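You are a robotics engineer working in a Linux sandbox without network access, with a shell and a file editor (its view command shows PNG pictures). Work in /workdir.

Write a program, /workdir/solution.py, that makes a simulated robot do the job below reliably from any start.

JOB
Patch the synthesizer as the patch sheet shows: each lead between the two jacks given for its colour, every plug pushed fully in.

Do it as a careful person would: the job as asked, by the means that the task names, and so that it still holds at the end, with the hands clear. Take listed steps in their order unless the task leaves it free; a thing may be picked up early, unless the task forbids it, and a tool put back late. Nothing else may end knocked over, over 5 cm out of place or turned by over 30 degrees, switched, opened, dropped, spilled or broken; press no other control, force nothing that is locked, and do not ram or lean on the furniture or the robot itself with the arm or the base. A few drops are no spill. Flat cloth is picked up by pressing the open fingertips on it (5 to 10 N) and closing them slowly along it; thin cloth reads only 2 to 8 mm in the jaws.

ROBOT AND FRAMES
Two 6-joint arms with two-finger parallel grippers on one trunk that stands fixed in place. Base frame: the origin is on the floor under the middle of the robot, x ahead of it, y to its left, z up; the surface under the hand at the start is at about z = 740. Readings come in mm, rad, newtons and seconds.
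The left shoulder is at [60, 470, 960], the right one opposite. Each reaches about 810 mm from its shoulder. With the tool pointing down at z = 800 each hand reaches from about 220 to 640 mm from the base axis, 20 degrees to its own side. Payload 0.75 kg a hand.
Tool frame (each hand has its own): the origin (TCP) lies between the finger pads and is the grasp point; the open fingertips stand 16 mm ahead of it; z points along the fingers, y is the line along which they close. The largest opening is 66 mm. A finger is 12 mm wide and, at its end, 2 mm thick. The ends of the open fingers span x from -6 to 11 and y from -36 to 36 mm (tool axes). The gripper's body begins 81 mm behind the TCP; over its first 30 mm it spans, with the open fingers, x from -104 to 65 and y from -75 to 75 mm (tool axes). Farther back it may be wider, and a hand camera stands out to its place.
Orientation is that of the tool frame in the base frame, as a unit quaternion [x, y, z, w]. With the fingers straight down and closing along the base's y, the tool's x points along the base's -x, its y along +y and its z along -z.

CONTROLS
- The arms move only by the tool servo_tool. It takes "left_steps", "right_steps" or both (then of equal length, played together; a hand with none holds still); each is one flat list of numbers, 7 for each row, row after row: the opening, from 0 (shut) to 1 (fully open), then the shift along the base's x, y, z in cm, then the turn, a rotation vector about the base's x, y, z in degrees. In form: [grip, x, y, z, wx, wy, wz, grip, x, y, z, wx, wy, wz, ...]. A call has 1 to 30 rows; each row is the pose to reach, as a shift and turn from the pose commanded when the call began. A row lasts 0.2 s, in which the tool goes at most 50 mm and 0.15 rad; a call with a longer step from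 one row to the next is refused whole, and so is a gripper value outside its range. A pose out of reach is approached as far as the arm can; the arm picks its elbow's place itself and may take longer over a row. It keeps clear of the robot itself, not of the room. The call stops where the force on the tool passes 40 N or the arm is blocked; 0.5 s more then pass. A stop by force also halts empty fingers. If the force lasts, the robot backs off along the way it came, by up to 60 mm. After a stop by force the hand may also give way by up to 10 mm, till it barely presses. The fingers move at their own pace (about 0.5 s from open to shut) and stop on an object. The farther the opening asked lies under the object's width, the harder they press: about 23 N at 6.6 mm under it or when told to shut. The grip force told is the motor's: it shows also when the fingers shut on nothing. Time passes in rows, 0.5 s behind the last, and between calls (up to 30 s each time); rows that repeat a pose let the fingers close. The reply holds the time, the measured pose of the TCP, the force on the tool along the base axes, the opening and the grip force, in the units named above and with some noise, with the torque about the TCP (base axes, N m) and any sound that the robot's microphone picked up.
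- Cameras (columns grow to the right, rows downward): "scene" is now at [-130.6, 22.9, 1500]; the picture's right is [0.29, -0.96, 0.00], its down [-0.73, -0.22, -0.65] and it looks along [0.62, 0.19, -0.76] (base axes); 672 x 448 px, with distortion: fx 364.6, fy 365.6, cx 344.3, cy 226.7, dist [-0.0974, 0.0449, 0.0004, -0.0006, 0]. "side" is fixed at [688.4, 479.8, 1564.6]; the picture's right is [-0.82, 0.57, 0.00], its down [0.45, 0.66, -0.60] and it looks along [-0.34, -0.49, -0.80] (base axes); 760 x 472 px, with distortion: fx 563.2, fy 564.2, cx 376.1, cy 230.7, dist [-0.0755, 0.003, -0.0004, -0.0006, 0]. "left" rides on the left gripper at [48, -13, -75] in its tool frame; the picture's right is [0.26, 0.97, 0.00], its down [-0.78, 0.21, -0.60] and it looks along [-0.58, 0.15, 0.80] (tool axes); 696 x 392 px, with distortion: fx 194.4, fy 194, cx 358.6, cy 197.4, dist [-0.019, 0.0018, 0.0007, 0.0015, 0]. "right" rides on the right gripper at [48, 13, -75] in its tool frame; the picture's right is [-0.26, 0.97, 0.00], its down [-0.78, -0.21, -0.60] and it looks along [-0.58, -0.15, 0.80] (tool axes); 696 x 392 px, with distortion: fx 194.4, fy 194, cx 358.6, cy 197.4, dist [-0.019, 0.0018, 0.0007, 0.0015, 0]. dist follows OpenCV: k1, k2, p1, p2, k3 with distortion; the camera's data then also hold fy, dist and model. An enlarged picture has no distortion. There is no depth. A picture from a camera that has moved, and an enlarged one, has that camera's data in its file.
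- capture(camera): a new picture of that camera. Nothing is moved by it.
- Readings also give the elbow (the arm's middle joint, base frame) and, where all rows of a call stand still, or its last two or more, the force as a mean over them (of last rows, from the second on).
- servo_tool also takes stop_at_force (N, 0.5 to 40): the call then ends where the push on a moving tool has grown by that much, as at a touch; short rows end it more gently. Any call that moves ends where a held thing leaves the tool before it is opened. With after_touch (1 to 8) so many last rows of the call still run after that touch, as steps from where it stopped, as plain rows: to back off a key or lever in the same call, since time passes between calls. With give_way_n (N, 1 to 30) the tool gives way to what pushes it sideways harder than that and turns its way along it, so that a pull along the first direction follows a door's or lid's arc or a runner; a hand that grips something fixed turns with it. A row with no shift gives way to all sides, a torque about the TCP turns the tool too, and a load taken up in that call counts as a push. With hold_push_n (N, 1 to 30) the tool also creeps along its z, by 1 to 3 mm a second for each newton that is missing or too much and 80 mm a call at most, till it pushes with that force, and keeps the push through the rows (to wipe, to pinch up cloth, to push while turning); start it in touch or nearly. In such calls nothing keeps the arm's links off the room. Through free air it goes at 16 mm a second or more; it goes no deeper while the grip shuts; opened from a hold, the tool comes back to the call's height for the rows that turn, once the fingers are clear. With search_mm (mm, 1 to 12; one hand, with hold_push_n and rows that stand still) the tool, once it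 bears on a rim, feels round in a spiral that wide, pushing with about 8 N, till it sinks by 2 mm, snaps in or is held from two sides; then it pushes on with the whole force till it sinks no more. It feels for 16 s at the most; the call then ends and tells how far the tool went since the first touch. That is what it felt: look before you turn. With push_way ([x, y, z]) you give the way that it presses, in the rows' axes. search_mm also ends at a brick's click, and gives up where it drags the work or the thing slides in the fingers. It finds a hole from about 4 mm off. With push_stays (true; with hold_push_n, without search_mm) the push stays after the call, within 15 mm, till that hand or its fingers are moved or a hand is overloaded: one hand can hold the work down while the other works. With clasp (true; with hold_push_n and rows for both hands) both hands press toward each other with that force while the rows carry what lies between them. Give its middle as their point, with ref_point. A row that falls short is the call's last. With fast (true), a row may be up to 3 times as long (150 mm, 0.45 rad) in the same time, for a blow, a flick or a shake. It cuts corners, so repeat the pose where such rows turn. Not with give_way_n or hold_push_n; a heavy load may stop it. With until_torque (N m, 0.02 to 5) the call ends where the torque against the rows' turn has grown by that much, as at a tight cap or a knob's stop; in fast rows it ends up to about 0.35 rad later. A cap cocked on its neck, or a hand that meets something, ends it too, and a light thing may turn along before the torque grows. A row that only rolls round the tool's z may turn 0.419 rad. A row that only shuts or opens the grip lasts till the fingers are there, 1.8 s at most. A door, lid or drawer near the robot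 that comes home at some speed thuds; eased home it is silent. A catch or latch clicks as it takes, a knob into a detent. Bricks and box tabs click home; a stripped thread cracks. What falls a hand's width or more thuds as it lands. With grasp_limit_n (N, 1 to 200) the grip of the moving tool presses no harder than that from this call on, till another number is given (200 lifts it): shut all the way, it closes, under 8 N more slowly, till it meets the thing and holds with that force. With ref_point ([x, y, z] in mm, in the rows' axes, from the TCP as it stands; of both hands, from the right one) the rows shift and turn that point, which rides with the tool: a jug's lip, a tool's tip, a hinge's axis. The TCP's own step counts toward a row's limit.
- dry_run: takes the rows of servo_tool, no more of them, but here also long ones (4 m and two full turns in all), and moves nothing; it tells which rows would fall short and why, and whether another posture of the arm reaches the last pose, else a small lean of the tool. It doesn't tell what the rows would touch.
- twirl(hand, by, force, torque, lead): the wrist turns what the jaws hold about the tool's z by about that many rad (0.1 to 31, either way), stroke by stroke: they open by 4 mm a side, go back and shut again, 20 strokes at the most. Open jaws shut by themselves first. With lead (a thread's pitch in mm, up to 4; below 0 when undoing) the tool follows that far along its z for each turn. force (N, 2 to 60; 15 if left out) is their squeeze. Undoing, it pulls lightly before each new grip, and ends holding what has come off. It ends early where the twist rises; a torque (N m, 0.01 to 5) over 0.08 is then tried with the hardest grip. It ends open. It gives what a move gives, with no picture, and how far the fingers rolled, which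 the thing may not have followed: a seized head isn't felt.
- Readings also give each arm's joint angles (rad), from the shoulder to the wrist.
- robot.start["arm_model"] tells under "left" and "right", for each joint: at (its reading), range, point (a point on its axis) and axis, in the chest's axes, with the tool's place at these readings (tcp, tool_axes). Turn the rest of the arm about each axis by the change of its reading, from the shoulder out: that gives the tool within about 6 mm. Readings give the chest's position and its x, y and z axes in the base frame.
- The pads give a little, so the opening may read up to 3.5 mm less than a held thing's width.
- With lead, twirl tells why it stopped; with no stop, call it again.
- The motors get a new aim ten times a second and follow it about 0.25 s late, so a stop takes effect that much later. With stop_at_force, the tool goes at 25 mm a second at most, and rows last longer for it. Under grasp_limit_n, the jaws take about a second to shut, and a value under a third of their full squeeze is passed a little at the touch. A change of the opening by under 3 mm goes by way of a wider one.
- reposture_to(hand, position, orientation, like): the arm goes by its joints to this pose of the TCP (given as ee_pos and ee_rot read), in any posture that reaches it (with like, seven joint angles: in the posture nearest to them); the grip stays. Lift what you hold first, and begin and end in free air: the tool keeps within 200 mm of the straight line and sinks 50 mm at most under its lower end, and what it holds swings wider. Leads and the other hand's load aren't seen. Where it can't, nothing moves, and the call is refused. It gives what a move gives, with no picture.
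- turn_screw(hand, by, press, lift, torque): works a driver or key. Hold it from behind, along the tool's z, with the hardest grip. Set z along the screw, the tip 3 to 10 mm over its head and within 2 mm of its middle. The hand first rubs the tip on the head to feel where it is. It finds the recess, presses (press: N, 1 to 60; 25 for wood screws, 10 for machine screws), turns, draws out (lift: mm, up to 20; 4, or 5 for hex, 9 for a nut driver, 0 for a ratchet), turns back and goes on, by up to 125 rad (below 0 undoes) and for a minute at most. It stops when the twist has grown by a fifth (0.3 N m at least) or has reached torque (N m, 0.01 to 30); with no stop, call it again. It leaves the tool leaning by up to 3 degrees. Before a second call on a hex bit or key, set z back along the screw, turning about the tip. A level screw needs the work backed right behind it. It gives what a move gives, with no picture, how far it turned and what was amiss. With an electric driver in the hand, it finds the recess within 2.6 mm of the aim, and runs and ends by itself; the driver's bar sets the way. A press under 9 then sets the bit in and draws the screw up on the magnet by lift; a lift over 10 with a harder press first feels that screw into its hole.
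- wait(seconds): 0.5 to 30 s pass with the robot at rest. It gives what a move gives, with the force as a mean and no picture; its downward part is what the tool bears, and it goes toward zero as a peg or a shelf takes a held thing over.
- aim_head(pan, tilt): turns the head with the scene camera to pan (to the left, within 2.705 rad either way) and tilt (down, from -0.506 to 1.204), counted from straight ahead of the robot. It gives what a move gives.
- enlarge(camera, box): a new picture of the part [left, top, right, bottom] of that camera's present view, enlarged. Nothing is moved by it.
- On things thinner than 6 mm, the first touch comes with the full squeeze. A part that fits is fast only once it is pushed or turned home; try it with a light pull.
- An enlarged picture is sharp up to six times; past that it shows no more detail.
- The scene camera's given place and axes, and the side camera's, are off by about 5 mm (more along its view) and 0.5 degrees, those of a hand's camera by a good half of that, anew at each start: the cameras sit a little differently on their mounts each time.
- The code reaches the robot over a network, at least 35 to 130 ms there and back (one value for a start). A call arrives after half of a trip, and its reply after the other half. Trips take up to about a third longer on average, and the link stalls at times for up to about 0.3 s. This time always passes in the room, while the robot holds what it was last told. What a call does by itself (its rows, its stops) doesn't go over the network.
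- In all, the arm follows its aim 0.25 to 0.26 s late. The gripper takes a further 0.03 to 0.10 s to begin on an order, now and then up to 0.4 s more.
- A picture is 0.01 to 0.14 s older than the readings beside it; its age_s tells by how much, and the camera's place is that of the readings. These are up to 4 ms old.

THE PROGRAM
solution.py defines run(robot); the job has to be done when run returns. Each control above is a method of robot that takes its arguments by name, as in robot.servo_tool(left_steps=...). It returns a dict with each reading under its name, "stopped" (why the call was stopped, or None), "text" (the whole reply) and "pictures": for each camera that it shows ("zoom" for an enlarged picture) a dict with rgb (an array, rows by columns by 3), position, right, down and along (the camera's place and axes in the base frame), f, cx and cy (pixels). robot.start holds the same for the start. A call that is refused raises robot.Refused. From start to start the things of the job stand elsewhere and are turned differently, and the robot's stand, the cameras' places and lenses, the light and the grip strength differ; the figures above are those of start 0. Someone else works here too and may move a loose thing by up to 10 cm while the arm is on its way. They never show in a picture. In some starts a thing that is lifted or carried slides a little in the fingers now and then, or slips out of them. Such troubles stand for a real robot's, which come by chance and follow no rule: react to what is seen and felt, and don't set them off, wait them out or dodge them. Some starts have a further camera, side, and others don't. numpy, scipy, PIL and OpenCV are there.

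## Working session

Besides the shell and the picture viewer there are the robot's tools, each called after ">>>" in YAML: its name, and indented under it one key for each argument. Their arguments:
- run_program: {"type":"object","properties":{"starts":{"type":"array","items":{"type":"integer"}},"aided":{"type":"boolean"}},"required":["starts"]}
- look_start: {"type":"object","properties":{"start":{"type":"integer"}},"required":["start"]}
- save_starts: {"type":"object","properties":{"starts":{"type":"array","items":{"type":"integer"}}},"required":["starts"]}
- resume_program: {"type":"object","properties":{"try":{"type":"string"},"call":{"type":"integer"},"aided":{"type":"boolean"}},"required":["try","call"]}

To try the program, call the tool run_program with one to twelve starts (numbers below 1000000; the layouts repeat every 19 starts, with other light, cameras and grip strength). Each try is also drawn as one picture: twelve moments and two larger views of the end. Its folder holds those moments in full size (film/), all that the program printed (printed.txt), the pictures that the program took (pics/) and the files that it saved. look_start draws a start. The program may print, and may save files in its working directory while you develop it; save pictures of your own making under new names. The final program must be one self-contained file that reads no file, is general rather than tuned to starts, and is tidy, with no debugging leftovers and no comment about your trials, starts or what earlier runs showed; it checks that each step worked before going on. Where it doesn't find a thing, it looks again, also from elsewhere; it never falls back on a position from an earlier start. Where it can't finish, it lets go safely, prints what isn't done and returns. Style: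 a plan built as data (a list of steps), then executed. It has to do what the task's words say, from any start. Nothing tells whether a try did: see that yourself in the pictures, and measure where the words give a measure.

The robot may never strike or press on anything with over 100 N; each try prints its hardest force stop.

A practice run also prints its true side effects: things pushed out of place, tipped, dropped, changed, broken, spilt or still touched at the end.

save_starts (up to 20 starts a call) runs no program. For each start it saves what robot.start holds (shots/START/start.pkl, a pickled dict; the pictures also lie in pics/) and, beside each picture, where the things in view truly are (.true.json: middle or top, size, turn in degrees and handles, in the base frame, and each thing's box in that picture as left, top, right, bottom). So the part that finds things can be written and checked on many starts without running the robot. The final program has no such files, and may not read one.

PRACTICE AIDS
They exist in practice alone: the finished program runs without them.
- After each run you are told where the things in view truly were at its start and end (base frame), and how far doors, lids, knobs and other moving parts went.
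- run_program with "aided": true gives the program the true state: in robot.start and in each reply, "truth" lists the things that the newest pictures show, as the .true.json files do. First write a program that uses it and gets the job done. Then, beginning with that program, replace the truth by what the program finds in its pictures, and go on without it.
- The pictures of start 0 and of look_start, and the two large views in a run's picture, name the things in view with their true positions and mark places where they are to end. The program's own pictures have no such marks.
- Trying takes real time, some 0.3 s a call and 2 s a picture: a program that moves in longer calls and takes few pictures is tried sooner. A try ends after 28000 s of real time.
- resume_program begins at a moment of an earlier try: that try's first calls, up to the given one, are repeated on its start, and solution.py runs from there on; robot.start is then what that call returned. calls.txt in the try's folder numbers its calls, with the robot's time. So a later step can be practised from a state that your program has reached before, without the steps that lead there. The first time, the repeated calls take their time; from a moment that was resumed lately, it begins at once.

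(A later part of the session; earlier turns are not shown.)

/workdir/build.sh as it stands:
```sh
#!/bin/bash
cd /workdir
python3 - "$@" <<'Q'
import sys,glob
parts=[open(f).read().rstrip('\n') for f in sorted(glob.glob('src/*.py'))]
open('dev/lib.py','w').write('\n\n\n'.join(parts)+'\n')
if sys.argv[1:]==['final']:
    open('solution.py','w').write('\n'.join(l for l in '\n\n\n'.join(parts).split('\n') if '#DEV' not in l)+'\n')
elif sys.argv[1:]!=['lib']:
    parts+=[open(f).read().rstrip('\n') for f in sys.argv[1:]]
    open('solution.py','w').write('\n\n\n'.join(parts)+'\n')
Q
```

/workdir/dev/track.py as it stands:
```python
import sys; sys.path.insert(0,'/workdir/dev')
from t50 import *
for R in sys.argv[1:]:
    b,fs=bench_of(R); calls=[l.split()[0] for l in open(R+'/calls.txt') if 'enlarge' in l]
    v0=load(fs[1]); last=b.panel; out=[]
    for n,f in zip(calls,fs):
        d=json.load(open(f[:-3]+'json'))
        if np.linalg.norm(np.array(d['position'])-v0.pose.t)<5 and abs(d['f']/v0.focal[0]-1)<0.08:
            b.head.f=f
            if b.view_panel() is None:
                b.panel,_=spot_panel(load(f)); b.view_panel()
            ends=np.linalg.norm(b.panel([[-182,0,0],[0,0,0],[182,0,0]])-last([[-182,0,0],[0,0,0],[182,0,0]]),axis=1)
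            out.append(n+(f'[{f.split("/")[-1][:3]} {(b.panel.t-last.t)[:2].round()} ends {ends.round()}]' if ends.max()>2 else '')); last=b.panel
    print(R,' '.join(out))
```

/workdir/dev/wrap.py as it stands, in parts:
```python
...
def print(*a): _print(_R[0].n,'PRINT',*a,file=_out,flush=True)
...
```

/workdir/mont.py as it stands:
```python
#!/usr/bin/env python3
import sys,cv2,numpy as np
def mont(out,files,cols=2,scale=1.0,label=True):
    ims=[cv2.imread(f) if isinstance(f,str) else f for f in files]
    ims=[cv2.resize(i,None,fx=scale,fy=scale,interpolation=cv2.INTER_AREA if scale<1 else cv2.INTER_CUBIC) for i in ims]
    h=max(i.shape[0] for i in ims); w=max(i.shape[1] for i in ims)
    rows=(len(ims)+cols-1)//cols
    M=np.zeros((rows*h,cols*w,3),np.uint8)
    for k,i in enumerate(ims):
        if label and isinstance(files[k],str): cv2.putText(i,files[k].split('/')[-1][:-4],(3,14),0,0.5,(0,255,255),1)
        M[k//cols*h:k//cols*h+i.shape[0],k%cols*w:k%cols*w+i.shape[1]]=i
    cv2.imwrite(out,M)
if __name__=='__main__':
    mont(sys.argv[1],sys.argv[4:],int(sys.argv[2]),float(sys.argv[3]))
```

```bash
cd /workdir && python3 dev/verify.py <<'E'
352 amp 513 -47 476 26 447 127 451 182 474 -2 438 15 472 -30 470 -58 442 71 481 82 456 238
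353 amp 506 -41 426 127 464 29 464 1 425 183 426 15 464 -27 464 -55 426 71 426 239 464 85
354 - 0 0 522 -32 465 56 453 111 528 -59 488 -53 534 -86 477 2 540 -114 511 23 441 166
355 synth 548 -45 543 -115 517 -13 539 -143 524 43 503 -124 536 -170 510 -68 532 -198 531 98 550 -59
356 amp 570 -156 517 23 540 -80 535 -107 526 78 500 -88 531 -135 509 -33 527 -163 548 -25 534 133
357 - 0 0 498 -28 544 -123 493 27 546 -150 549 -178 507 -140 551 -206 503 -84 488 83 539 -67
358 synth 540 -8 544 -78 506 20 506 76 544 -106 505 -92 543 -134 506 -36 543 -162 506 132 544 -22
359 lfo 550 15 463 -31 490 -133 470 24 486 -161 450 -142 483 -189 479 -216 457 -87 496 -77 477 80
360 amp 584 -197 548 -124 518 -23 522 32 546 -152 509 -135 543 -180 541 -208 513 -79 527 88 552 -68
361 clock 539 196 464 80 506 -16 462 136 508 -44 469 -32 509 -72 467 24 510 -100 460 192 504 40
365 amp 512 -200 486 -123 470 -19 480 -150 482 36 446 -128 475 -177 469 -205 458 -73 498 -68 494 91
366 amp 518 -133 442 37 477 -62 477 -90 443 93 477 -118 439 -75 440 -19 476 -146 444 149 479 -5
E
cat src/65_pick.py; cat dev/pics.py
```

```text
352 worst plug-to-jack 0.6 mm synth [478.  96.] yaw -94.7 moved at amp 0 mm
353 worst plug-to-jack 0.7 mm synth [460.  99.] yaw -89.9 moved at amp 0 mm
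354 worst plug-to-jack 0.7 mm synth [504.  36.] yaw -77.9 moved at None 
355 worst plug-to-jack 0.5 mm synth [547. -45.] yaw -97.1 moved at synth 1 mm
356 worst plug-to-jack 0.8 mm synth [546. -10.] yaw -98.8 moved at amp 1 mm
357 worst plug-to-jack 0.6 mm synth [534. -53.] yaw -85.1 moved at None 
358 worst plug-to-jack 0.5 mm synth [540.  -8.] yaw -90.2 moved at synth 0 mm
359 worst plug-to-jack 0.6 mm synth [494. -63.] yaw -96.9 moved at lfo 0 mm
360 worst plug-to-jack 0.5 mm synth [549. -54.] yaw -94.6 moved at amp 0 mm
361 worst plug-to-jack 0.5 mm synth [500.  54.] yaw -87.6 moved at clock 1 mm
365 worst plug-to-jack 0.6 mm synth [497. -53.] yaw -102.3 moved at amp 1 mm
366 worst plug-to-jack 0.8 mm synth [475.   8.] yaw -91.2 moved at amp 0 mm
# ---------------------------------------------------------------- picking a plug up

def spot_plug(hand, colour, plug, far):
    """Where the hand's camera shows a resting plug to be, by the hand's own readings."""
    guess = plug.moved(hand.pose.inv())
    sight = Sight(hand, colour, guess.middle, 2.2 if far else 3)
    seen = sight.search(guess, 30) if far else sight.plug(guess)
    if seen is None:
        raise Setback(f"the {colour} plug is not where it was")
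    hand.raw = seen #DEV
    log(' found', (sight.tempered(seen, guess, 0.4).middle - guess.middle) @ hand.pose.R.T, describe(seen.moved(hand.pose)), round(seen.misfit, 2)) if far else None #DEV
    return sight.tempered(seen, guess, 0.4 if far else 1).moved(hand.pose)


class Approach:
    """Brings the open fingers round a resting plug, looking after each move.

    tilts holds the sets of tilts to choose another grasp from, the preferred set first.
    """

    def __init__(self, hand, bench, colour, plug, grasp, tilts):
        self.hand, self.bench, self.colour, self.grasp, self.tilts = hand, bench, colour, grasp, tilts
        self.planned = self.found = plug
        self.floor = -np.inf

    def levelled(self, middle):
        """A plug like the found one, round a middle; one that lies nearly flat is taken to lie flat."""
        way = unit(self.found.way * [1, 1, self.found.way[2] < -0.2])
        return Plug(middle + way * BODY / 2, way)

    def pose(self, back):
        return grasp_pose(self.grasp.held, self.grasp.side, self.levelled(self.found.middle), back)

    def look(self, far=False):
        found = spot_plug(self.hand, self.colour, self.found, far)
        ray = found.middle - self.hand.pose(self.hand.mount.t)
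        self.found = found.moved(Pose(t=ray / ray[2] * max(self.floor - found.middle[2], 0)))

    def grasp_stands(self):
        """Chooses the grasp anew if the plug lies otherwise than planned. Returns whether the hand is turned for it."""
        hand, planned = self.hand, self.planned
        shift = (self.found.middle - planned.middle) * [1, 1, 0]
        astray = np.linalg.norm(shift) > 16 or min(hand.chain.ease(self.pose(back)) for back in (0, 20)) < 0.4
        way = self.levelled(planned.middle).way
        if astray or angle_between(way, planned.way) > 10:
            rise = resting_height(way) - resting_height(planned.way)
            self.planned = self.levelled(planned.middle + astray * shift + rise * UP)
            grasps = (best_grasp(hand, self.bench, self.planned, tilts, near=hand.pose) for tilts in self.tilts)
            self.grasp = next(filter(None, grasps), None)
            if self.grasp is None:
                raise Setback(f"the {hand.name} hand has no room at the {self.colour} plug")
            log(' regrasp', astray, describe(self.planned), round(tilt_of(self.grasp.held)), self.grasp.side, round(self.grasp.cost, 1), round(hand.pose.turn_to(self.pose(0)))) #DEV
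        return hand.pose.turn_to(self.pose(0)) < 22

    def step(self, backs, limits):
        """Moves on toward the plug and looks. Returns the miss as a share of its limits: aside, deep and along."""
        hand, held = self.hand, self.grasp.held
        hand.move(*map(self.pose, backs), pace=4 + backs[-1] / 4)
        if backs[-1] == 0 and hand.touches():
            self.floor = min(hand.pose(held.middle)[2] + 0.5, self.found.middle[2] + 6)
        self.look()
        target = self.pose(backs[-1])
        miss = (hand.pose.inv()(target(held.middle)) - held.middle) @ axes(held.way, ACROSS)
        log(' back', backs[-1], 'miss', miss, 'tilt', round(tilt_of(hand.raw), 1), round(np.degrees(hand.raw.way[1]), 1), 'fit', round(hand.raw.misfit, 2), 'F', hand.force, 'z', round(self.found.middle[2], 1)) #DEV
        return max(*np.abs(miss) / limits, hand.pose.turn_to(target) / 9)

    def draw_near(self):
        hand, hover = self.hand, self.pose(60)
        hand.grip = LOOK_OPENING
        hand.travel(hand.raised(hover, hover.t[2] + 90), hover)
        self.look(far=True)
        miss = np.inf
        for allowed in (1, 1, 1, 1, 2, 2, 2, 2):
            if not self.grasp_stands():
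                hand.travel(hand.raised(hand.pose, self.pose(45).t[2]), self.pose(55), pace=15)
                self.look(far=True)
                miss = np.inf
            elif miss < allowed and hand.pose.turn_to(self.pose(0)) < 9 * allowed:
                return
            else:
                hand.grip = PICK_OPENING
                miss = self.step([20], [3, 6, 5])
        raise Setback(f"the fingers do not come to rest over the {self.colour} plug")

    def run(self):
        """Returns the plug between the fingers, in the tool's axes."""
        hand, backs = self.hand, [13, 0]
        self.draw_near()
        for allowed in (1, 1, 1.4, 2, 2):
            if self.step(backs, [3, 2.8, 2]) < allowed:
                hand.ease_off()
                return self.found.moved(hand.pose.inv())
            backs = [7, 0] if hand.touches() else [0]
        raise Setback(f"the fingers do not come to rest round the {self.colour} plug")


def pick(hand, bench, colour, plug, grasp, tilts):
    """Grasps a plug under the hand camera's eye and lifts it. Returns it in the tool's axes."""
    seen = Approach(hand, bench, colour, plug, grasp, tilts).run()
    hand.set_grip(0)
    log(' closed', hand.opening, hand.force) #DEV
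    if not hand.holds_plug():
        raise Setback(f"the fingers did not close on the {colour} plug alone")
    return lift_plug(hand, colour, Plug(seen.shoulder * [1, 0, 1], seen.way * [1, 0, 1]))


def swivel(hand, colour, held, poses):
    """Presses the held plug on the table through some poses, the fingers loose. Returns it as it is held then."""
    hand.travel(hand.raised(hand.pose, PANEL_Z + 70), hand.raised(poses[0], TABLE_Z + 90), pace=20)
    hand.move(poses[0].shifted(3 * UP), pace=10)
    log('  swivel0', hand.pose.t - poses[0].t) #DEV
    if np.linalg.norm(hand.pose.t - poses[0].t) > 15:
        raise Setback(f"something keeps the {colour} plug off the table")
    hand.grip = hand.opening - 1.5
    for pose in poses[1:]:
        hand.press(pose, GRIP_POINT, -5 * UP)
        log('  swivel', hand.pose.t - pose.t, round(hand.pose.turn_to(pose), 1), hand.opening, hand.reading('grip_force'), hand.force) #DEV
    hand.set_grip(0)
    return lift_plug(hand, colour, swivelled(held))


def rake(hand, colour, plug, raking):
    """Draws a plug that can't be grasped into the open."""
    hand.grip = RELEASE_OPENING
    hand.travel(hand.raised(raking.over, raking.over.t[2] + 90), raking.over)
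    shift = (spot_plug(hand, colour, plug, far=True).middle - plug.middle) * [1, 1, 0]
    hand.set_grip(0)
    hand.move(raking.start.toward(raking.over, 0.3).shifted(shift))
    for pose in (raking.start, raking.end):
        hand.press(pose.shifted(shift), FINGERTIPS, -3 * UP)
        log('  rake', hand.pose.t - pose.t - shift, hand.force) #DEV
    hand.move(hand.pose.shifted(20 * UP))


def draw_out(hand, bench, colour, plug):
    """Draws a held lead nearly level from under the synthesizer, unless that would drag it over other things."""
    outward, length = bench.outward(plug.middle), 265
    foot = plug.middle - outward
    x = np.clip(length * unit(outward)[0], bench.edge + 50 - foot[0], 0)
    y = np.copysign(np.sqrt(max(length ** 2 - x ** 2, 0)), foot[1] - bench.panel.t[1])
    pose = Pose(hand.pose.R, foot + [x, y, 70])
    litter = bench.litter((plug.middle + pose.t) / 2, 100, but=colour)
    log(' DRAW OUT', pose.t, litter, awkwardness(hand, bench, [pose], 0)) #DEV
    if litter < 0.005 and awkwardness(hand, bench, [pose], 0) < np.inf:
        hand.travel(pose, pace=12)


def lift_plug(hand, colour, held):
    hand.lift(20)
    hand.move(hand.raised(hand.pose, hand.pose.t[2] + 30), pace=10)
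    return check_held(hand, colour, held)


def check_held(hand, colour, held, sight=None):
    """The held plug, as known so far and as the hand's camera shows it now.

    One that has swung out of sight is taken to be held the other way round.
    """
    if not hand.holds_plug():
        raise Setback(f"the {colour} plug slipped out of the fingers")
    sight = sight or Sight(hand, colour, held.middle, 3)
    seen, unmoved = sight.plug(held), sight.fit(held, [0.01, 0.3, 0.3, 0.3, 0.01])
    if unmoved.misfit == np.inf and (seen is None or seen.misfit > 0.4):
        log(' held SWUNG') #DEV
        return held_plug(180)
    if seen is None:
        log(' held unseen', round(unmoved.misfit, 2)) #DEV
        return held
    log(' held', seen.at(-GRIP_ALONG) - GRIP_POINT, 'tip', seen.tip, 'tilt', round(tilt_of(seen), 1), round(np.degrees(seen.way[1]), 1), 'fit', round(seen.misfit, 2), round(unmoved.misfit, 2), 'w', hand.opening) #DEV
    if seen.misfit < 0.6 * unmoved.misfit:
        return sight.tempered(seen, held)
    return sight.tempered(seen, held, 0.5) if seen.misfit < min(1.1 * unmoved.misfit, 0.3) else unmoved
# pics.py RUN from to -> links v/cNNN.png for enlarge calls in the range
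import sys,glob,shutil
R='runs/'+sys.argv[1]; a,b=map(int,sys.argv[2:4])
fs=sorted(glob.glob(R+'/pics/*_zoom.png'),key=lambda f:int(f.split('/')[-1].split('_')[0]))
calls=[int(l.split()[0]) for l in open(R+'/calls.txt') if 'enlarge' in l]
for n,f in zip(calls,fs):
    if a<=n<=b: shutil.copy(f,f'v/c{n}.png'); print(f'v/c{n}.png',end=' ')
```

```bash
cd /workdir && sed -n 28,75p runs/075_start355/calls.txt | cut -c1-170; grep -n -i -E "stopped|blocked|left the tool" runs/075_start355/calls.txt runs/075_start357/calls.txt | cut -c1-220 | head -20
```

```text
28 47.0 s servo_tool
29 47.1 s enlarge
30 48.5 s enlarge
31 49.4 s enlarge
32 55.0 s servo_tool
33 55.1 s enlarge
34 57.0 s servo_tool
35 57.1 s enlarge
36 59.3 s servo_tool
37 59.3 s enlarge
38 60.9 s servo_tool
39 62.3 s servo_tool
40 63.8 s servo_tool
41 63.9 s enlarge
42 70.0 s servo_tool
43 75.4 s servo_tool
44 75.4 s enlarge
45 76.3 s enlarge
46 77.8 s enlarge
47 82.8 s servo_tool
48 82.8 s enlarge
49 84.3 s servo_tool
50 85.3 s servo_tool
51 86.3 s servo_tool
52 87.5 s servo_tool
53 88.4 s servo_tool
54 89.4 s servo_tool
55 90.4 s servo_tool
56 91.4 s servo_tool
57 92.7 s servo_tool
58 94.1 s servo_tool
59 95.1 s servo_tool
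60 96.1 s servo_tool
61 97.5 s servo_tool
62 99.0 s servo_tool
63 100.0 s servo_tool
64 101.0 s servo_tool
65 102.0 s servo_tool
66 102.9 s servo_tool
67 103.9 s servo_tool
68 108.7 s servo_tool
69 108.8 s enlarge
70 110.4 s enlarge
71 111.2 s enlarge
72 112.5 s enlarge
73 117.7 s servo_tool
74 117.8 s enlarge
75 120.0 s servo_tool
```

```bash
cd /workdir && cat src/50_hand.py; cat dev/resume2.py; python3 dev/track.py runs/075_start355 runs/075_start357 runs/075_start358 | sed 's/\[[0-9]* \[[^]]*\] ends \[[^]]*\]\]//g'
```

```text
# ---------------------------------------------------------------- the hands

def enlarged(robot, camera, size, middle, zoom):
    """A new picture round a pixel of a camera's view."""
    extent = np.round(size / zoom)
    corner = np.clip(np.round(np.ravel(middle) - extent / 2), 0, size - extent)
    reply = robot.enlarge(camera=camera, box=[int(n) for n in (*corner, *(corner + extent))])
    return View(reply["pictures"]["zoom"])


def row_count(a, b, pace, turn):
    return int(max(np.linalg.norm(b.t - a.t) / pace, np.linalg.norm(rotvec(b.R @ a.R.T)) / turn)) + 1


def rows_through(targets, pace, turn=0.12):
    """Poses along straight lines through the targets, without the first, at most pace mm and turn rad apart."""
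    poses = []
    for a, b in zip(targets, targets[1:]):
        count = row_count(a, b, pace, turn)
        poses += [a.toward(b, (i + 1) / count) for i in range(count)]
    return poses


class Hand:
    """One arm with its gripper and camera.

    The robot is spoken to by the chain of its motors; all else goes by a calibrated one.
    A joint sticks until its aim leads it by its friction band, so the hand keeps
    track of where in that band each aim lies, and takes up the slack as it sets off.
    """

    def __init__(self, robot, name):
        self.robot, self.name = robot, name
        self.motors, self.chain = Chain(robot.start, name), Chain(robot.start, name)
        self.take(robot.start)
        self.aim, self.slack, self.offset = self.joints, np.zeros(6), np.zeros(6)
        self.aim_known = False
        self.heard = ""
        self.lens = View(robot.start["pictures"][name])
        self.mount = fit_mount(self.lens, self.pose.inv() @ self.lens.pose)
        self.grip = FULL_OPENING
        self.rest = Pose(axes(-UP, [-1, 0, 0]), [300, 420 if name == "left" else -420, TABLE_Z + 260])

    def take(self, reply):
        """Takes in a reply's readings; the finer reading of the tool's place sharpens the joint angles."""
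        self.reply = reply
        coarse = self.reading("joint angles")[self.chain.moving]
        read = Pose(Rotation.from_quat(self.reading("ee_rot")).as_matrix(), self.reading("ee_pos"))
        miss, J = self.motors.miss(coarse, read)
        self.joints = coarse + np.linalg.solve(J.T @ J + 100 ** 2 * np.eye(6), J.T @ miss)
        self.pose = self.chain.pose(self.joints)
        self.opening = float(self.reading("grip_width"))
        self.force = self.reading("force")

    def reading(self, what):
        return np.array(self.reply[f"{self.name}_{what}"], float)

    def send(self, aims):
        """Gives the joints these aims, one to a row."""
        command = self.motors.pose(self.aim)
        poses = rows_through([command, *map(self.motors.pose, aims)], 48, 0.145)
        for part in np.array_split(poses, -(-len(poses) // 30)):
            rows = [[self.grip / FULL_OPENING, *(pose.t - command.t) / 10, *np.degrees(rotvec(pose.R @ command.R.T))]
                    for pose in part]
            self.take(self.robot.servo_tool(**{f"{self.name}_steps": np.ravel(rows).tolist()}))
            self.heard += str(self.reply.get("heard", ""))
            if self.reply["stopped"] or "out of reach" in self.reply["text"]:
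                self.aim, self.aim_known = self.joints, False
                raise Setback(self.reply["stopped"] or f"the {self.name} hand fell short")
            command = part[-1]
        self.aim = aims[-1]
        self.robot.aims.append((self.robot.n, self.name, self.aim, self.joints, self.force, self.reading('ft_torque'))) #DEV

    def follow(self, path, strain=None):
        """Goes through joint angles: in free air, or against something with this strain in the joints."""
        start, aims = self.joints, []
        for before, joints in zip([start, *path], path):
            step = joints - before
            self.slack = self.slack + 0.8 * np.minimum(np.abs(step) / 0.002, 1) ** 2 * (np.sign(step) - self.slack)
            self.offset = self.offset * np.exp(-np.abs(step).max())
            sag, band = self.chain.friction(joints)
            aims.append(joints + sag + band * self.slack + self.offset + (0 if strain is None else strain))
        self.send(aims + aims[-1:])
        if strain is None and not self.touches():
            lead = self.aim - self.joints - sag
            slid = (self.joints - start) * np.sign(step) > 0.1 * band + 0.0005
            self.slack = np.where(slid, np.sign(step), np.clip((lead - self.offset) / band, -1, 1))
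            self.offset = np.clip(self.offset + 0.6 * (lead - band * self.slack - self.offset), -0.012, 0.012)

    def joints_at(self, pose, near=None):
        joints = self.chain.solve(pose, near)
        if joints is None or self.chain.room(joints) < 0:
            raise Setback(f"the {self.name} hand can't reach")
        return joints

    def move(self, *targets, pace=4.0, strain=None):
        """Goes in straight lines."""
        path = [self.joints]
        for pose in rows_through([self.pose, *targets], pace):
            path.append(self.joints_at(pose, path[-1]))
        self.follow(path[1:], strain)

    def travel(self, *targets, pace=35.0):
        """Goes by its joints, which is sure to stay within their limits."""
        path, before = [self.joints], self.pose
        for target in targets:
            joints = self.joints_at(target)
            count = max(row_count(before, target, pace, 0.12), int(np.abs(joints - path[-1]).max() / 0.2))
            path += list(np.linspace(path[-1], joints, count + 1)[1:])
            before = target
        self.follow(path[1:])

    def press(self, target, point, force):
        """Goes to a pose, pushing with a force at a point of the tool."""
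        self.move(target, strain=self.chain.strain(self.joints, point, force))

    def lift(self, height):
        """Goes straight up by a little, which makes a light pull; lets go if what it holds is fast."""
        start = self.pose
        self.move(start.shifted(height * UP), pace=7)
        log('  lift', round(self.pose.t[2] - start.t[2] - height, 1), self.force) #DEV
        if self.pose.t[2] < start.t[2] + height - 11:
            self.offset = np.zeros(6)
            self.move(start, strain=0)
            self.set_grip(RELEASE_OPENING)
            raise Setback(f"the plug in the {self.name} hand does not come up")

    def ease_off(self):
        """Takes the push off fingertips that bear hard on something."""
        if self.force[2] > 1.5 * TOUCH_FORCE:
            self.move(self.pose.shifted(0.5 * UP), strain=0)

    def draw_back(self, rise):
        """Backs off by steps. An end of the crossbar that a cable holds back is turned forward and down, to shed it."""
        back = -self.pose.R[:, 2]
        path = [self.pose.shifted(by * back) for by in (6, 14, 24)] if self.aim_known else [self.pose]
        target, steps, turns = path[-1], 6, 3
        while steps:
            target = target.shifted(15 * back * [1, 1, 0] + rise / 6 * UP)
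            self.travel(*map(self.raised, [*path, target]), pace=20)
            path, steps = [], steps - 1
            twist = self.reading("ft_torque") @ self.pose.R[:, 0]
            log('HOOKED', round(twist, 2), self.pose.t - target.t, self.force) if abs(twist) > 0.22 else None #DEV
            if abs(twist) > HOOKED_TORQUE and turns:
                target = self.pose.nudged(np.sign(twist) * np.array([0, 0, 0, 20, 0, -25]))
                path, steps, turns = [target], max(steps + 1, 4), turns - 1

    def set_grip(self, grip):
        self.grip = grip
        self.send([self.aim] * 3)

    def touches(self):
        return self.force[2] > TOUCH_FORCE

    def holds_plug(self):
        return abs(self.opening - HELD_OPENING) < HELD_SLACK

    def raised(self, pose, z=0.0):
        """The pose at least at a height, drawn in and turned toward the resting pose as far as the arm needs."""
        pose = pose.shifted(max(z - pose.t[2], 0) * UP)
        inward = unit((self.chain.points[1] - self.chain.wrist(pose)) * [1, 1, 0])
        for drawn, turned in sorted(product(range(13), repeat=2), key=sum):
            easier = pose.toward(Pose(self.rest.R, pose.t), turned / 12).shifted(20 * drawn * inward)
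            if self.chain.ease(easier) > 0.5:
                break
        return easier

    def at_rest(self):
        return np.linalg.norm(self.pose.t - self.rest.t) < 30

    def park(self):
        """Goes up and aside, out of the scene camera's view."""
        if not self.at_rest():
            self.travel(self.raised(self.pose, TABLE_Z + 190), self.rest, pace=45)
        if not self.aim_known:
            like = np.zeros(7)
            like[self.chain.moving] = self.aim = self.joints_at(self.rest)
            pose = self.motors.pose(self.aim)
            self.take(self.robot.reposture_to(hand=self.name, position=pose.t.tolist(), like=like.tolist(),
                                              orientation=Rotation.from_matrix(pose.R).as_quat().tolist()))
            self.offset, self.aim_known = np.zeros(6), True

    def look(self, point, zoom):
        """An enlarged picture round a point given in the tool's axes."""
        return enlarged(self.robot, self.name, self.lens.size, self.lens.pixels(self.mount.inv()(point)), zoom)

    def over_panel(self, view, picture, tool, rough):
        """The tool's pose in the panel's axes, from a close or a rough guess of it; None if the panel doesn't show."""
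        hidden = finger_mask(view, self.mount, self.opening, 0.4) | Colours(view.rgb).leads(margin=2)
        spread, reaches = np.array([8, 8, 8, 4, 4, 4.0]), (64, 20, 6, 3) if rough else (20, 6, 3)
        around, neighbours = product((0, -20, 20), (0, -25, 25), [0]), product((0, -56, 56), [0], [0])
        for shifts in (around, neighbours) if rough else ([0],):
            tool, agree = max((track_panel(view, tool.shifted(shift), self.mount, picture, spread, reaches, hidden)
                               for shift in shifts), key=lambda found: found[1])
        log(' agree', agree) #DEV
        return tool if agree >= 12 else None


class Sight:
    """What a hand's camera shows of a lead; plugs are given in the tool's axes."""

    def __init__(self, hand, colour, point, zoom):
        self.mount, self.view = hand.mount, hand.look(point, zoom)
        self.colours = Colours(self.view.rgb)
        self.cover = self.colours.cover(colour)
        self.fingers = finger_mask(self.view, hand.mount, hand.opening, 0.4)
        self.hidden = self.fingers | self.colours.leads(but=colour)

    def fit(self, guess, spread):
        guess = guess.moved(self.mount.inv())
        return fit_plug(self.view, self.cover, guess, guess.middle, spread, self.hidden).moved(self.mount)

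    def search(self, guess, doubt):
        """The plug that shows within doubt (mm) of a guess, or None."""
        expected = guess.moved(self.mount.inv())
        plugs = []
        for pixel, way in plug_shapes(self.cover, self.view.focal[0] / expected.middle[2], 3):
            for sense in (1, -1):
                ray, ways = slanted_ways(self.view, pixel, sense * way, (-30, 0, 30))
                middle = ray * np.linalg.norm(expected.middle)
                if np.linalg.norm(middle - expected.middle) < doubt + 10:
                    plugs += [self.fit(Plug(middle + w * BODY / 2, w).moved(self.mount), [doubt / 2, 8, 8, 15, 12])
                              for w in ways if w @ expected.way > 0.3]

        def unlikeness(plug):
            aside = np.linalg.norm(np.cross(plug.middle - guess.middle, unit(plug.middle - self.mount.t)))
            return plug.misfit + angle_between(plug.way, guess.way) / 300 + aside / (3 * doubt)

        log('   search', [(round(p.misfit, 2), int(angle_between(p.way, guess.way)), int(np.linalg.norm(p.middle - guess.middle))) for p in plugs]) #DEV
        return min((plug for plug in plugs if plug.misfit < 0.7), key=unlikeness, default=None)

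    def plug(self, guess):
        """The plug that is expected close to a guess, or None."""
        plug = self.fit(guess, [4, 4, 4, 6, 6])
        if plug.misfit < 0.35:
            return plug
        plugs = [found for found in (plug, self.search(guess, 20)) if found and found.misfit < 0.7]
        return min(plugs, key=lambda found: found.misfit, default=None)

    def tempered(self, seen, guess, trust=1.0):
        """A seen plug whose distance and slant, which show poorly, are drawn toward those of a guess."""
        ray = unit(seen.middle - self.mount.t)
        doubt = 1 - trust * np.interp(seen.misfit, [0.13, 0.4], [0.9, 0.25])
        slant = (seen.way + doubt * (guess.way - seen.way)) @ ray
        way = unit(seen.way - ray * (seen.way @ ray)) * np.sqrt(1 - slant ** 2) + slant * ray
        middle = seen.middle + doubt * ray * ((guess.middle - seen.middle) @ ray)
        return Plug(middle + way * BODY / 2, way, seen.misfit)
# usage: python3 dev/resume2.py 034_start152 NSEATED BODYFILE [cap]  (for runs of the final build)
import sys,pickle,base64,zlib,subprocess,os
sys.path.insert(0,'dev')
from t50 import *
R='runs/'+sys.argv[1]; b,fs=bench_of(R); cap=int(sys.argv[4]) if len(sys.argv)>4 else 620
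s=pickle.load(open(f"shots/{R.split('start')[1]}/start.pkl",'rb'))
for k,p in s['pictures'].items(): p['rgb']=cv2.imencode('.jpg',p['rgb'],[1,96])[1].tobytes()
st=dict(start=s,picture=b.picture.astype(np.float16),seated=sys.argv[2].split(','))
blob=base64.b85encode(zlib.compress(pickle.dumps(st))).decode()
open('dev/state_blob.py','w').write(f'''import base64,zlib
CAP={cap}
_ST=pickle.loads(zlib.decompress(base64.b85decode("""{blob}""")))
for _p in _ST['start']['pictures'].values(): _p['rgb']=cv2.imdecode(np.frombuffer(_p['rgb'],np.uint8),1)
def _run(robot):
    global snap
    now=robot.wait(seconds=0.5); robot.start=_ST['start']; p=Patcher(robot); b=p.bench
    patch={{'red':('OSC OUT','FILTER IN'),'blue':('LFO OUT','FILTER CUTOFF'),'yellow':('FILTER OUT','AMP IN'),'green':('ENV OUT','AMP LEVEL'),'purple':('ENV GATE','CLOCK OUT')}}
    for h in p.hands:
        h.take(now); h.aim,h.grip=h.joints+h.chain.friction(h.joints)[0],RELEASE_OPENING
    b.picture=_ST['picture'].astype(np.float32); b.head=Eye(robot,'scene'); b.panel=Pose(np.array({b.panel.R.tolist()}),{b.panel.t.tolist()})
    b.view_panel() or b.find_panel()
    b.seated={{j:c for c in patch for j in patch[c] if j in _ST['seated'] or c in _ST['seated']}}
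    plan=make_plan(patch)
    def snap(): b.head.look(b.panel([0,-80,0]),420)
'''+''.join('    '+l for l in open(sys.argv[3])))
subprocess.run(['./build.sh','dev/wrap.py','dev/state_blob.py'])
runs/075_start355 8 29 69 88 107 126 164 182 222 261 279 297 315 333 353 371 389 407 426 467 504 544 627 665 690 735 773
runs/075_start357 8 29 69 107 148 189 306 362 418 471 568 595 638 678
runs/075_start358 8 29 69 110 151 190 231 295 339 465 508 533 577 630
```

```bash
cd /workdir && grep -n "HELD_OPENING" src/*.py | head -3; sed -n 258,300p runs/075_start355/calls.txt | tr '\n' ';'; cat dev/wrap.py; grep -h " closed " runs/0[3-7]*/out.txt | awk '{print $3}' | python3 -c "
import sys,numpy as np
v=np.array([float(x) for x in sys.stdin]); h,e=np.histogram(v,np.arange(0,16,0.25))
print(len(v)); print([(float(a),int(b)) for a,b in zip(e,h) if b])"; python3 mont.py v/m355.png 4 0.6 $(python3 dev/pics.py 075_start355 262 316)
```

```text
src/00_head.py:47:HELD_OPENING, HELD_SLACK = 9.8, 1.6
src/50_hand.py:156:        return abs(self.opening - HELD_OPENING) < HELD_SLACK
258 381.4 s servo_tool;259 382.4 s servo_tool;260 386.8 s servo_tool;261 386.9 s enlarge;262 388.6 s enlarge;263 389.5 s enlarge;264 395.3 s servo_tool;265 395.4 s enlarge;266 397.4 s servo_tool;267 397.4 s enlarge;268 399.4 s servo_tool;269 399.5 s enlarge;270 401.0 s servo_tool;271 402.2 s servo_tool;272 403.8 s servo_tool;273 404.8 s servo_tool;274 405.7 s servo_tool;275 406.8 s servo_tool;276 407.8 s servo_tool;277 408.8 s servo_tool;278 412.6 s servo_tool;279 412.6 s enlarge;280 414.4 s enlarge;281 415.2 s enlarge;282 420.5 s servo_tool;283 420.5 s enlarge;284 422.6 s servo_tool;285 422.7 s enlarge;286 424.6 s servo_tool;287 424.7 s enlarge;288 426.2 s servo_tool;289 427.6 s servo_tool;290 429.2 s servo_tool;291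 430.2 s servo_tool;292 431.2 s servo_tool;293 432.1 s servo_tool;294 433.1 s servo_tool;295 434.1 s servo_tool;296 438.1 s servo_tool;297 438.1 s enlarge;298 439.8 s enlarge;299 440.5 s enlarge;300 445.5 s servo_tool;import pickle, time as _time, traceback
np.set_printoptions(precision=1,suppress=True,linewidth=200,legacy='1.25') if np.__version__>='2' else np.set_printoptions(precision=1,suppress=True,linewidth=200)
_out=open('out.txt','w'); _R=[]
CAP,SETBACKS=900,12
class Cap(BaseException): pass
_print=print
def print(*a): _print(_R[0].n,'PRINT',*a,file=_out,flush=True)
def log(*a):
    _print(_R[0].n,*a,file=_out,flush=True)
    _R[0].setbacks+=str(a[0]).startswith('SETBACK')
class Logged:
    def __init__(s,r): s.r=r; s.start=r.start; s.n=0; s.setbacks=0; s.log=[]; s.truth={}; s.aims=[]
    def __getattr__(s,name):
        f=getattr(s.r,name)
        if name=='Refused': return f
        def g(**k):
            if s.n>=CAP or s.setbacks>=SETBACKS: raise Cap()
            s.n+=1; r=f(**k)
            for c,p in r['pictures'].items():
                cv2.imwrite(f'c{s.n:03d}.jpg',p['rgb'][...,::-1],[cv2.IMWRITE_JPEG_QUALITY,90])
            for c in HUES:
                ts=[t for t in r.get('truth') or [] if t['name']==c+' plug']
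                if ts and r['pictures']: s.truth[c]=ts
            s.log.append((s.n,name,k,{a:b for a,b in r.items() if a!='pictures'}))
            extra=[l for l in r['text'].split('\n') if not l.startswith(('left_','right_','time','chest','head','left joints','right joints','taken','stops so far')) and 'times; it has' not in l]
            if extra: log('   ',name,extra)
            return r
        return g
    def save(s): pickle.dump(s.log,open('log.pkl','wb')); pickle.dump(s.aims,open('aims.pkl','wb'))
def truth(c): return ' '.join(f"T{np.array(t['centre']).astype(int)}h{(t['yaw']+270)%360-180:.0f}d{90-t['tilt']}" for t in _R[0].truth.get(c,[]))
_T0=_time.time()
def clock(): return f"real {_time.time()-_T0:.0f} robot {[l[3]['time'] for l in _R[0].log if 'time' in l[3]][-1]} at {_time.strftime('%H:%M:%S')}"
def describe(p): return f"h{np.degrees(np.arctan2(p.way[1],p.way[0])):.0f}d{-np.degrees(np.arcsin(p.way[2])):.0f}"
def snapshot(p):
    r=_R[0]
    if 'side' in r.start['pictures']:
        v=View(r.start['pictures']['side']); enlarged(r,'side',v.size,v.project(p.bench.panel([0,-80,0])),1.8)
    else: p.bench.head.look(p.bench.panel([0,-80,0]),700)
_run=run
def run(robot):
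    robot=Logged(robot); _R.append(robot); t=_time.time()
    pickle.dump(robot.start,open('start.pkl','wb'))
    try: _run(robot)
    except Cap: log('CAPPED')
    except Exception: log(traceback.format_exc()); raise
    finally: log('END real',round(_time.time()-t),'cpu',round(_time.process_time())); robot.save()
394
[(0.0, 5), (9.0, 25), (9.25, 81), (9.5, 190), (9.75, 68), (10.0, 19), (10.25, 1), (11.5, 2), (11.75, 1)]
```

View /workdir/v/m355.png

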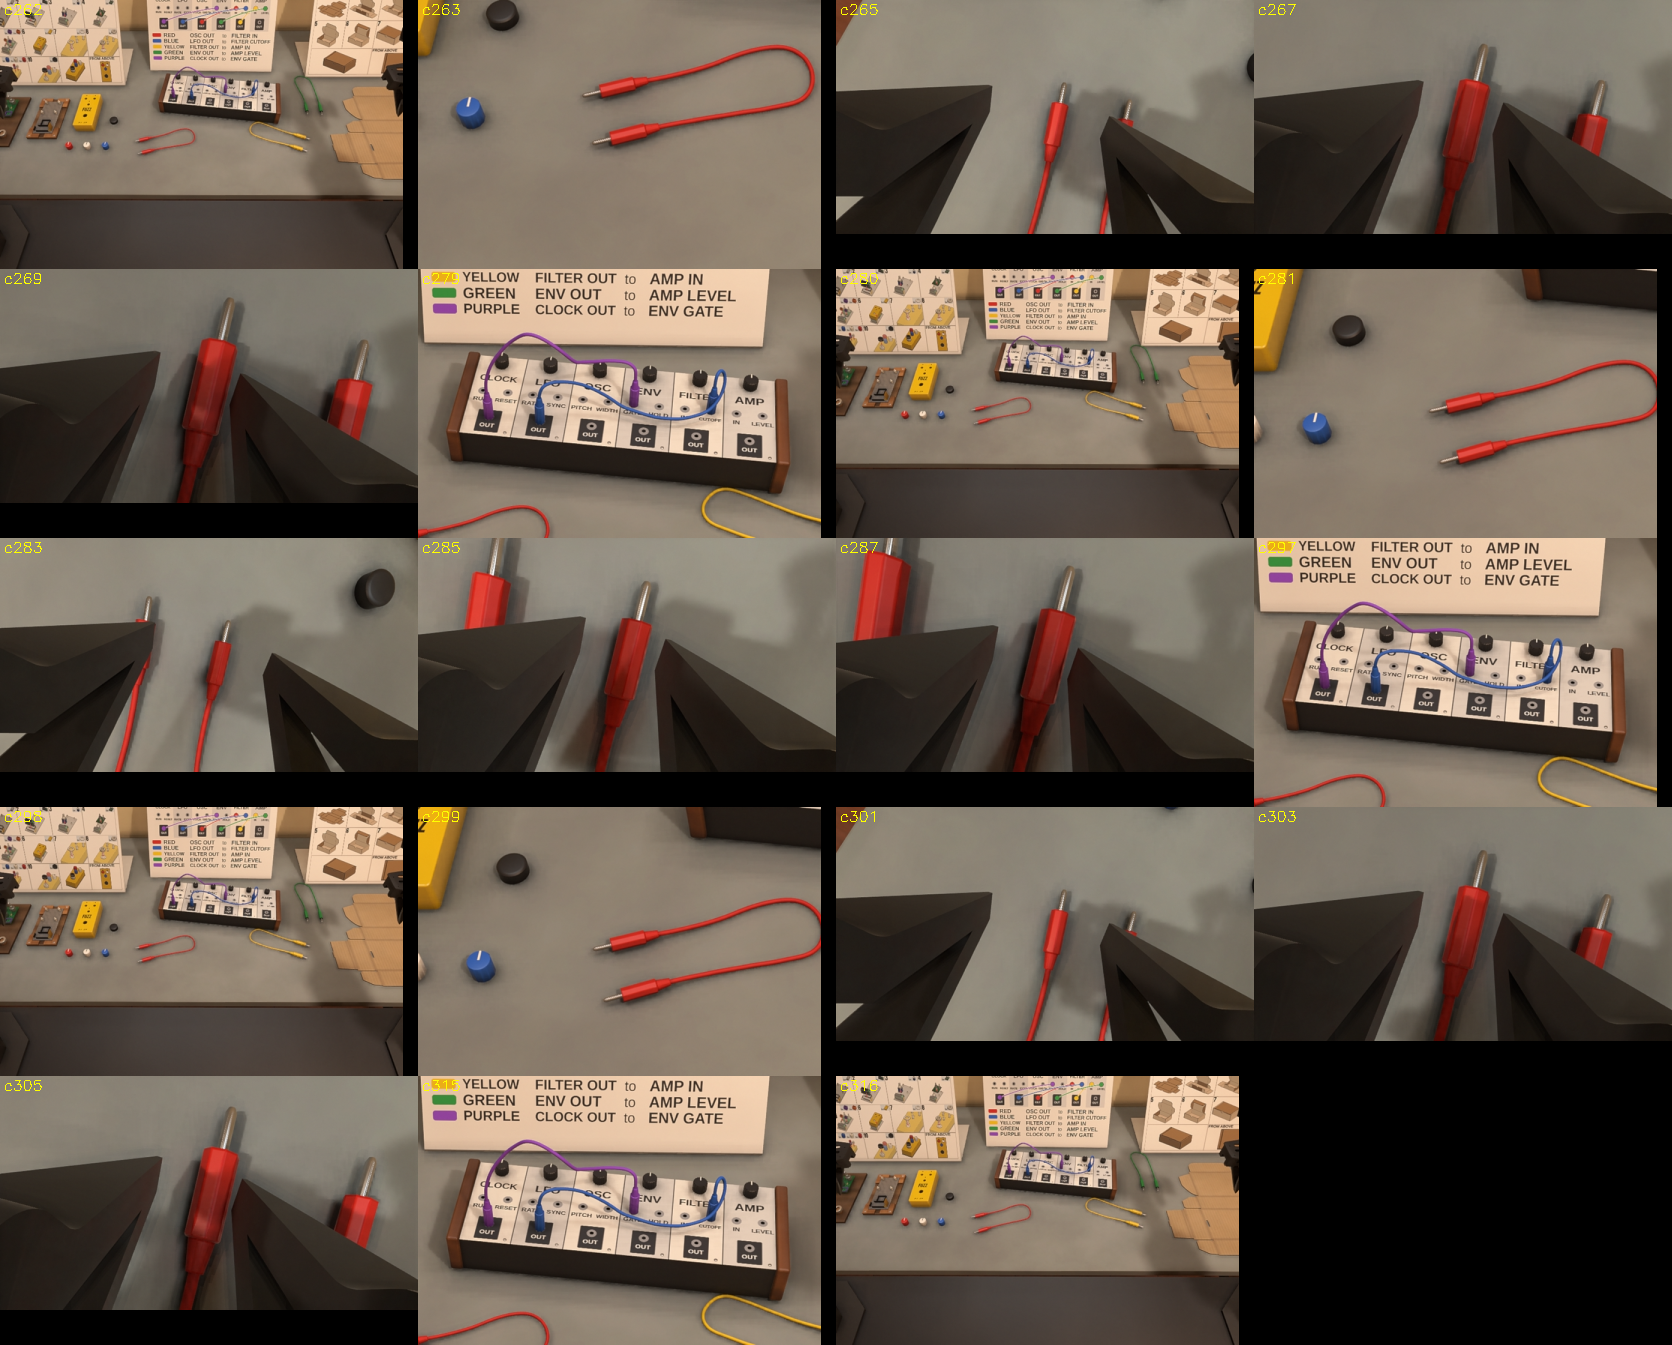

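```bash
cd /workdir && echo "CAP,SETBACKS=300,5" > dev/cap.py && ./build.sh dev/wrap.py dev/cap.py
```

```text
(no output)
```

>>> run_program:
  starts: [355]
  aided: true

```text
start 355: the program ran to its end; ended at 240 s after 173 calls; force stops 0; side effects: sy purple a is still touched; picture: runs/076_start355/film.png
truly, at the start (base frame, mm): red patch lead middle [411.0, 89.0, 742.0]; red plug middle [363.0, 169.0, 745.0], turned 17.0 degrees; red plug middle [405.0, 182.0, 745.0], turned 17.0 degrees; blue patch lead middle [284.0, 68.0, 742.0]; blue plug middle [277.0, 163.0, 745.0], turned -9.0 degrees; blue plug middle [320.0, 155.0, 745.0], turned -9.0 degrees; yellow patch lead middle [431.0, -186.0, 742.0]; yellow plug middle [416.0, -279.0, 745.0], turned 157.0 degrees; yellow plug middle [375.0, -262.0, 745.0], turned 157.0 degrees; green patch lead middle [615.0, -333.0, 742.0]; green plug middle [522.0, -358.0, 745.0], turned 88.0 degrees; green plug middle [524.0, -315.0, 745.0], turned 88.0 degrees; purple patch lead middle [312.0, -210.0, 742.0]; purple plug middle [335.0, -301.0, 745.0], turned -178.0 degrees; purple plug middle [291.0, -302.0, 745.0], turned -178.0 degrees; synthesizer middle [548.0, -45.0, 767.0], turned -97.0 degrees
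truly, at the end (base frame, mm): red patch lead middle [411.0, 89.0, 742.0]; red plug middle [363.0, 169.0, 745.0], turned 17.0 degrees; red plug middle [405.0, 182.0, 745.0], turned 17.0 degrees; blue patch lead middle [284.0, 68.0, 742.0]; blue plug middle [277.0, 163.0, 745.0], turned -9.0 degrees; blue plug middle [320.0, 155.0, 745.0], turned -9.0 degrees; yellow patch lead middle [431.0, -186.0, 742.0]; yellow plug middle [416.0, -279.0, 745.0], turned 157.0 degrees; yellow plug middle [375.0, -262.0, 745.0], turned 157.0 degrees; green patch lead middle [615.0, -333.0, 742.0]; green plug middle [522.0, -358.0, 745.0], turned 88.0 degrees; green plug middle [524.0, -315.0, 745.0], turned 88.0 degrees; purple patch lead middle [527.0, 16.0, 830.0]; purple plug middle [460.0, -11.0, 753.0], turned -70.0 degrees; purple plug middle [550.0, -59.0, 803.0], turned 104.0 degrees; synthesizer middle [548.0, -45.0, 767.0], turned -97.0 degrees
truly, parts that move: brown mailer left front ear turns from 90 (shut) to 0 (open) degrees: -0 at the start, -0 to -0 on the way, -0 at the end; lfo knob turns from 0 (shut) to 270 (open) degrees: 135 at the start, 135 to 135 on the way, 135 at the end; filter knob turns from 0 (shut) to 270 (open) degrees: 135 at the start, 135 to 135 on the way, 135 at the end; brown mailer left inner wall turns from 90 (shut) to 0 (open) degrees: 0 at the start, 0 to 0 on the way, 0 at the end; envelope knob turns from 0 (shut) to 270 (open) degrees: 135 at the start, 135 to 135 on the way, 135 at the end
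```

```bash
cd /workdir; grep -E "drift|choice| found| back | closed|SETBACK| held|STEP" runs/076_start355/out.txt | cut -c1-170; cat src/25_fingers.py
```

```text
12 drift left [ 7.7 -3.9 -3. ] [3.2 0.3 0.2]
21 drift right [ -8.  -18.3   1.3] [ 2.9 -1.   1.9]
29 STEP Step(colour='purple', jacks=('CLOCK OUT', 'ENV GATE'), ends=1) real 29 robot 45.1 at 10:03:30
31  choice right [ 281.3 -317.8  744.9] h-89d-0 tilt 35 [-1. -0.  0.] 0.2 ENV GATE
33  found [1.5 0.8 0.4] h-90d-9 0.22
35  back 20 miss [-0.6 -1.1 -1.6] tilt 34.8 -0.2 fit 0.13 F [-0.1  0.1  1.6] z 746.6
37  back 0 miss [-0.5 -0.9 -0.7] tilt 25.4 1.8 fit 0.3 F [-1.3 -1.1  1.2] z 747.9
38  closed 9.3 [-5.4 -1.3  7.1]
41  held [-0.5  0.  -0.4] tip [24.8  0.4 27.3] tilt 33.3 0.8 fit 0.14 0.15 w 9.3
47  held [-0.6 -0.1 -0.3] tip [24.5 -0.1 27.7] tilt 34.0 0.1 fit 0.22 0.23 w 9.6
49  held [-0.4 -0.  -0.6] tip [24.8  0.  27.2] tilt 33.6 0.1 fit 0.17 0.18 w 9.6
81 STEP Step(colour='purple', jacks=('CLOCK OUT', 'ENV GATE'), ends=2) real 95 robot 119.2 at 10:04:36
84  choice left [432.5   9.2 756.8] h174d36 tilt 35 [ 0.2  0.9 -0.2] 1.2 CLOCK OUT
86  found [4.  0.6 2.7] h170d24 0.21
88  back 20 miss [-0.9 -0.9 -4.1] tilt 34.2 -0.2 fit 0.12 F [-5.5  4.6  1.2] z 761.8
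90  back 0 miss [-0.3 -0.9 -0.3] tilt 34.1 -0.2 fit 0.14 F [-5.7  5.5  0.8] z 762.1
91  closed 0.0 [-3.9  3.3  1.1]
91 SETBACK the fingers did not close on the purple plug alone T[442  23 756]h-39d37 T[550 -59 803]h-166d90
101 STEP Step(colour='purple', jacks=('CLOCK OUT', 'ENV GATE'), ends=2) real 115 robot 145.5 at 10:04:56
104  choice left [438.5 -11.6 756. ] h-158d35 tilt 35 [-0.1  0.9 -0.4] 1.3 CLOCK OUT
106  found [4.7 0.1 2.4] h-159d35 0.17
108  back 20 miss [-1.7 -0.9 -2.7] tilt 33.9 -0.1 fit 0.1 F [-3.5  4.4  1.4] z 760.9
110  back 0 miss [-1.2 -0.6 -1.3] tilt 34.5 -0.2 fit 0.09 F [-3.5  4.3  1.1] z 761.1
111  closed 0.0 [-3.9  3.1  1.1]
111 SETBACK the fingers did not close on the purple plug alone T[448   2 755]h-10d36 T[550 -59 803]h-166d90
121 STEP Step(colour='purple', jacks=('CLOCK OUT', 'ENV GATE'), ends=2) real 135 robot 172.3 at 10:05:17
124  choice left [440.3 -15.6 756. ] h-153d34 tilt 35 [-0.1  0.9 -0.4] 1.3 CLOCK OUT
126  found [4.7 0.1 2.4] h-154d33 0.18
128  back 20 miss [-2.  -1.5 -0.7] tilt 36.3 0.5 fit 0.12 F [-3.4  2.9  0.7] z 760.3
130  back 0 miss [-0.9 -0.1 -1.5] tilt 33.9 -0.4 fit 0.1 F [-3.1  3.8  0.8] z 760.4
131  closed 0.1 [-3.3  3.5  0.9]
131 SETBACK the fingers did not close on the purple plug alone T[450  -2 755]h-1d35 T[550 -59 803]h-166d90
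141 STEP Step(colour='purple', jacks=('CLOCK OUT', 'ENV GATE'), ends=2) real 154 robot 198.3 at 10:05:36
144  choice left [443.7 -20.8 754.8] h-148d33 tilt 35 [-0.2  0.9 -0.4] 1.4 CLOCK OUT
146  found [4.6 0.3 2.8] h-147d35 0.16
148  back 20 miss [-3.2 -2.6 -0.7] tilt 38.1 -0.1 fit 0.11 F [-3.7  3.7  0.3] z 760.1
150  back 20 miss [-0.6 -2.  -0.9] tilt 33.8 -0.1 fit 0.1 F [ 2.7 -4.1 -1.5] z 760.2
152  back 0 miss [-1.6 -1.4 -1.7] tilt 34.0 -0.1 fit 0.1 F [-4.4  3.7 -0.2] z 760.1
153  closed 0.1 [-2.1  0.5  0.8]
153 SETBACK the fingers did not close on the purple plug alone T[452  -7 755]h3d35 T[550 -59 803]h-166d90
163 STEP Step(colour='purple', jacks=('CLOCK OUT', 'ENV GATE'), ends=2) real 176 robot 226.0 at 10:05:57
166  choice left [446.5 -22.6 755.3] h-140d30 tilt 35 [-0.4  0.8 -0.4] 1.4 CLOCK OUT
168  found [5.2 0.5 2.4] h-141d29 0.17
170  back 20 miss [-1.7 -0.3 -0.2] tilt 38.4 0.0 fit 0.14 F [-4.1  3.6  0.8] z 758.9
172  back 0 miss [-1.8 -0.8 -1.6] tilt 33.8 -0.3 fit 0.13 F [-4.1  3.6  1.8] z 759.4
173  closed 0.0 [-3.5  3.2  1.4]
173 SETBACK the fingers did not close on the purple plug alone T[456  -9 754]h17d33 T[550 -59 803]h-166d90
# ---------------------------------------------------------------- the fingers in their own camera

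def finger_outline(opening):
    """Points on the outline of both fingers, and the way the outline runs there."""
    points, ways = [], []
    for side in (1, -1):
        for (a, b), count in zip(FINGER_EDGES, (30, 30, 6)):
            along = a + (b - a) * np.linspace(0, 1, count + 4)[2:-2, None]
            points.append((along + [0, opening / 2, 0]) * [1, side, 1])
            ways.append(np.tile(unit(b - a) * [side, 1, side], (count, 1)))
    return np.vstack(points), np.vstack(ways)


def fit_mount(view, mount):
    """The camera's true place on the hand, from the outline of the fully open fingers."""
    points, ways = finger_outline(FULL_OPENING)
    darkness = -np.log(np.clip(cv2.GaussianBlur(view.grey, (0, 0), 0.7), 25, 110))

    def outline(x):
        return view.pixels(mount.nudged(x).inv()(points))

    way = unit(view.pixels(mount.inv()(points + 0.1 * ways)) - outline(np.zeros(6)))
    normals = np.column_stack([way[:, 1], -way[:, 0]])
    tries = []
    for start in np.vstack([np.zeros(6), 3 * np.eye(6)[:3], -3 * np.eye(6)[:3]]):
        x = start
        for reach in (14, 10, 6, 3, 2):
            edges = outline(x) + normals * find_edges(darkness, outline(x), normals, reach)[0][:, None]
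            x = robust_fit(lambda y: ((outline(y) - edges) * normals).sum(1), x,
                           [3, 3, 4, 0.3, 0.3, 0.3], reach / 6, 3)
        offsets, steepness = find_edges(darkness, outline(x), normals, 3)
        tries.append((mount.nudged(x), np.mean((np.abs(offsets) < 0.7) & (steepness > 0.05))))
    return max(tries, key=lambda found: found[1])[0]


def finger_mask(view, mount, opening, margin=1.0):
    """The pixels that the fingers may cover."""
    mask = np.zeros(view.grey.shape, np.uint8)
    hull = np.array([[7.4, 0.3, 16], [7.4, 2.5, 16], [-2, 0.3, 16], [-2, 2.5, 16], [15, 17.5, -20],
                     [17, 4.6, -30], [17, 21.7, -30], [-21.1, 5.5, -40], [-21.1, 25, -40]])
    root = np.array([[x, y, z] for x, z in ((17, -30), (26, -44), (27, -55), (-26, -55), (-21.1, -40))
                     for y in (6.5, 26.0)])
    for side in (1, -1):
        for part in (hull, root):
            corners = view.pixels(mount.inv()((part + [0, opening / 2, 0]) * [1, side, 1]))
            cv2.fillConvexPoly(mask, cv2.convexHull(np.round(corners).astype(np.int32)), 1)
    size = 2 * int(margin * view.focal[0] / 100) + 1
    return cv2.dilate(mask, np.ones((size, size), np.uint8)) > 0
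```

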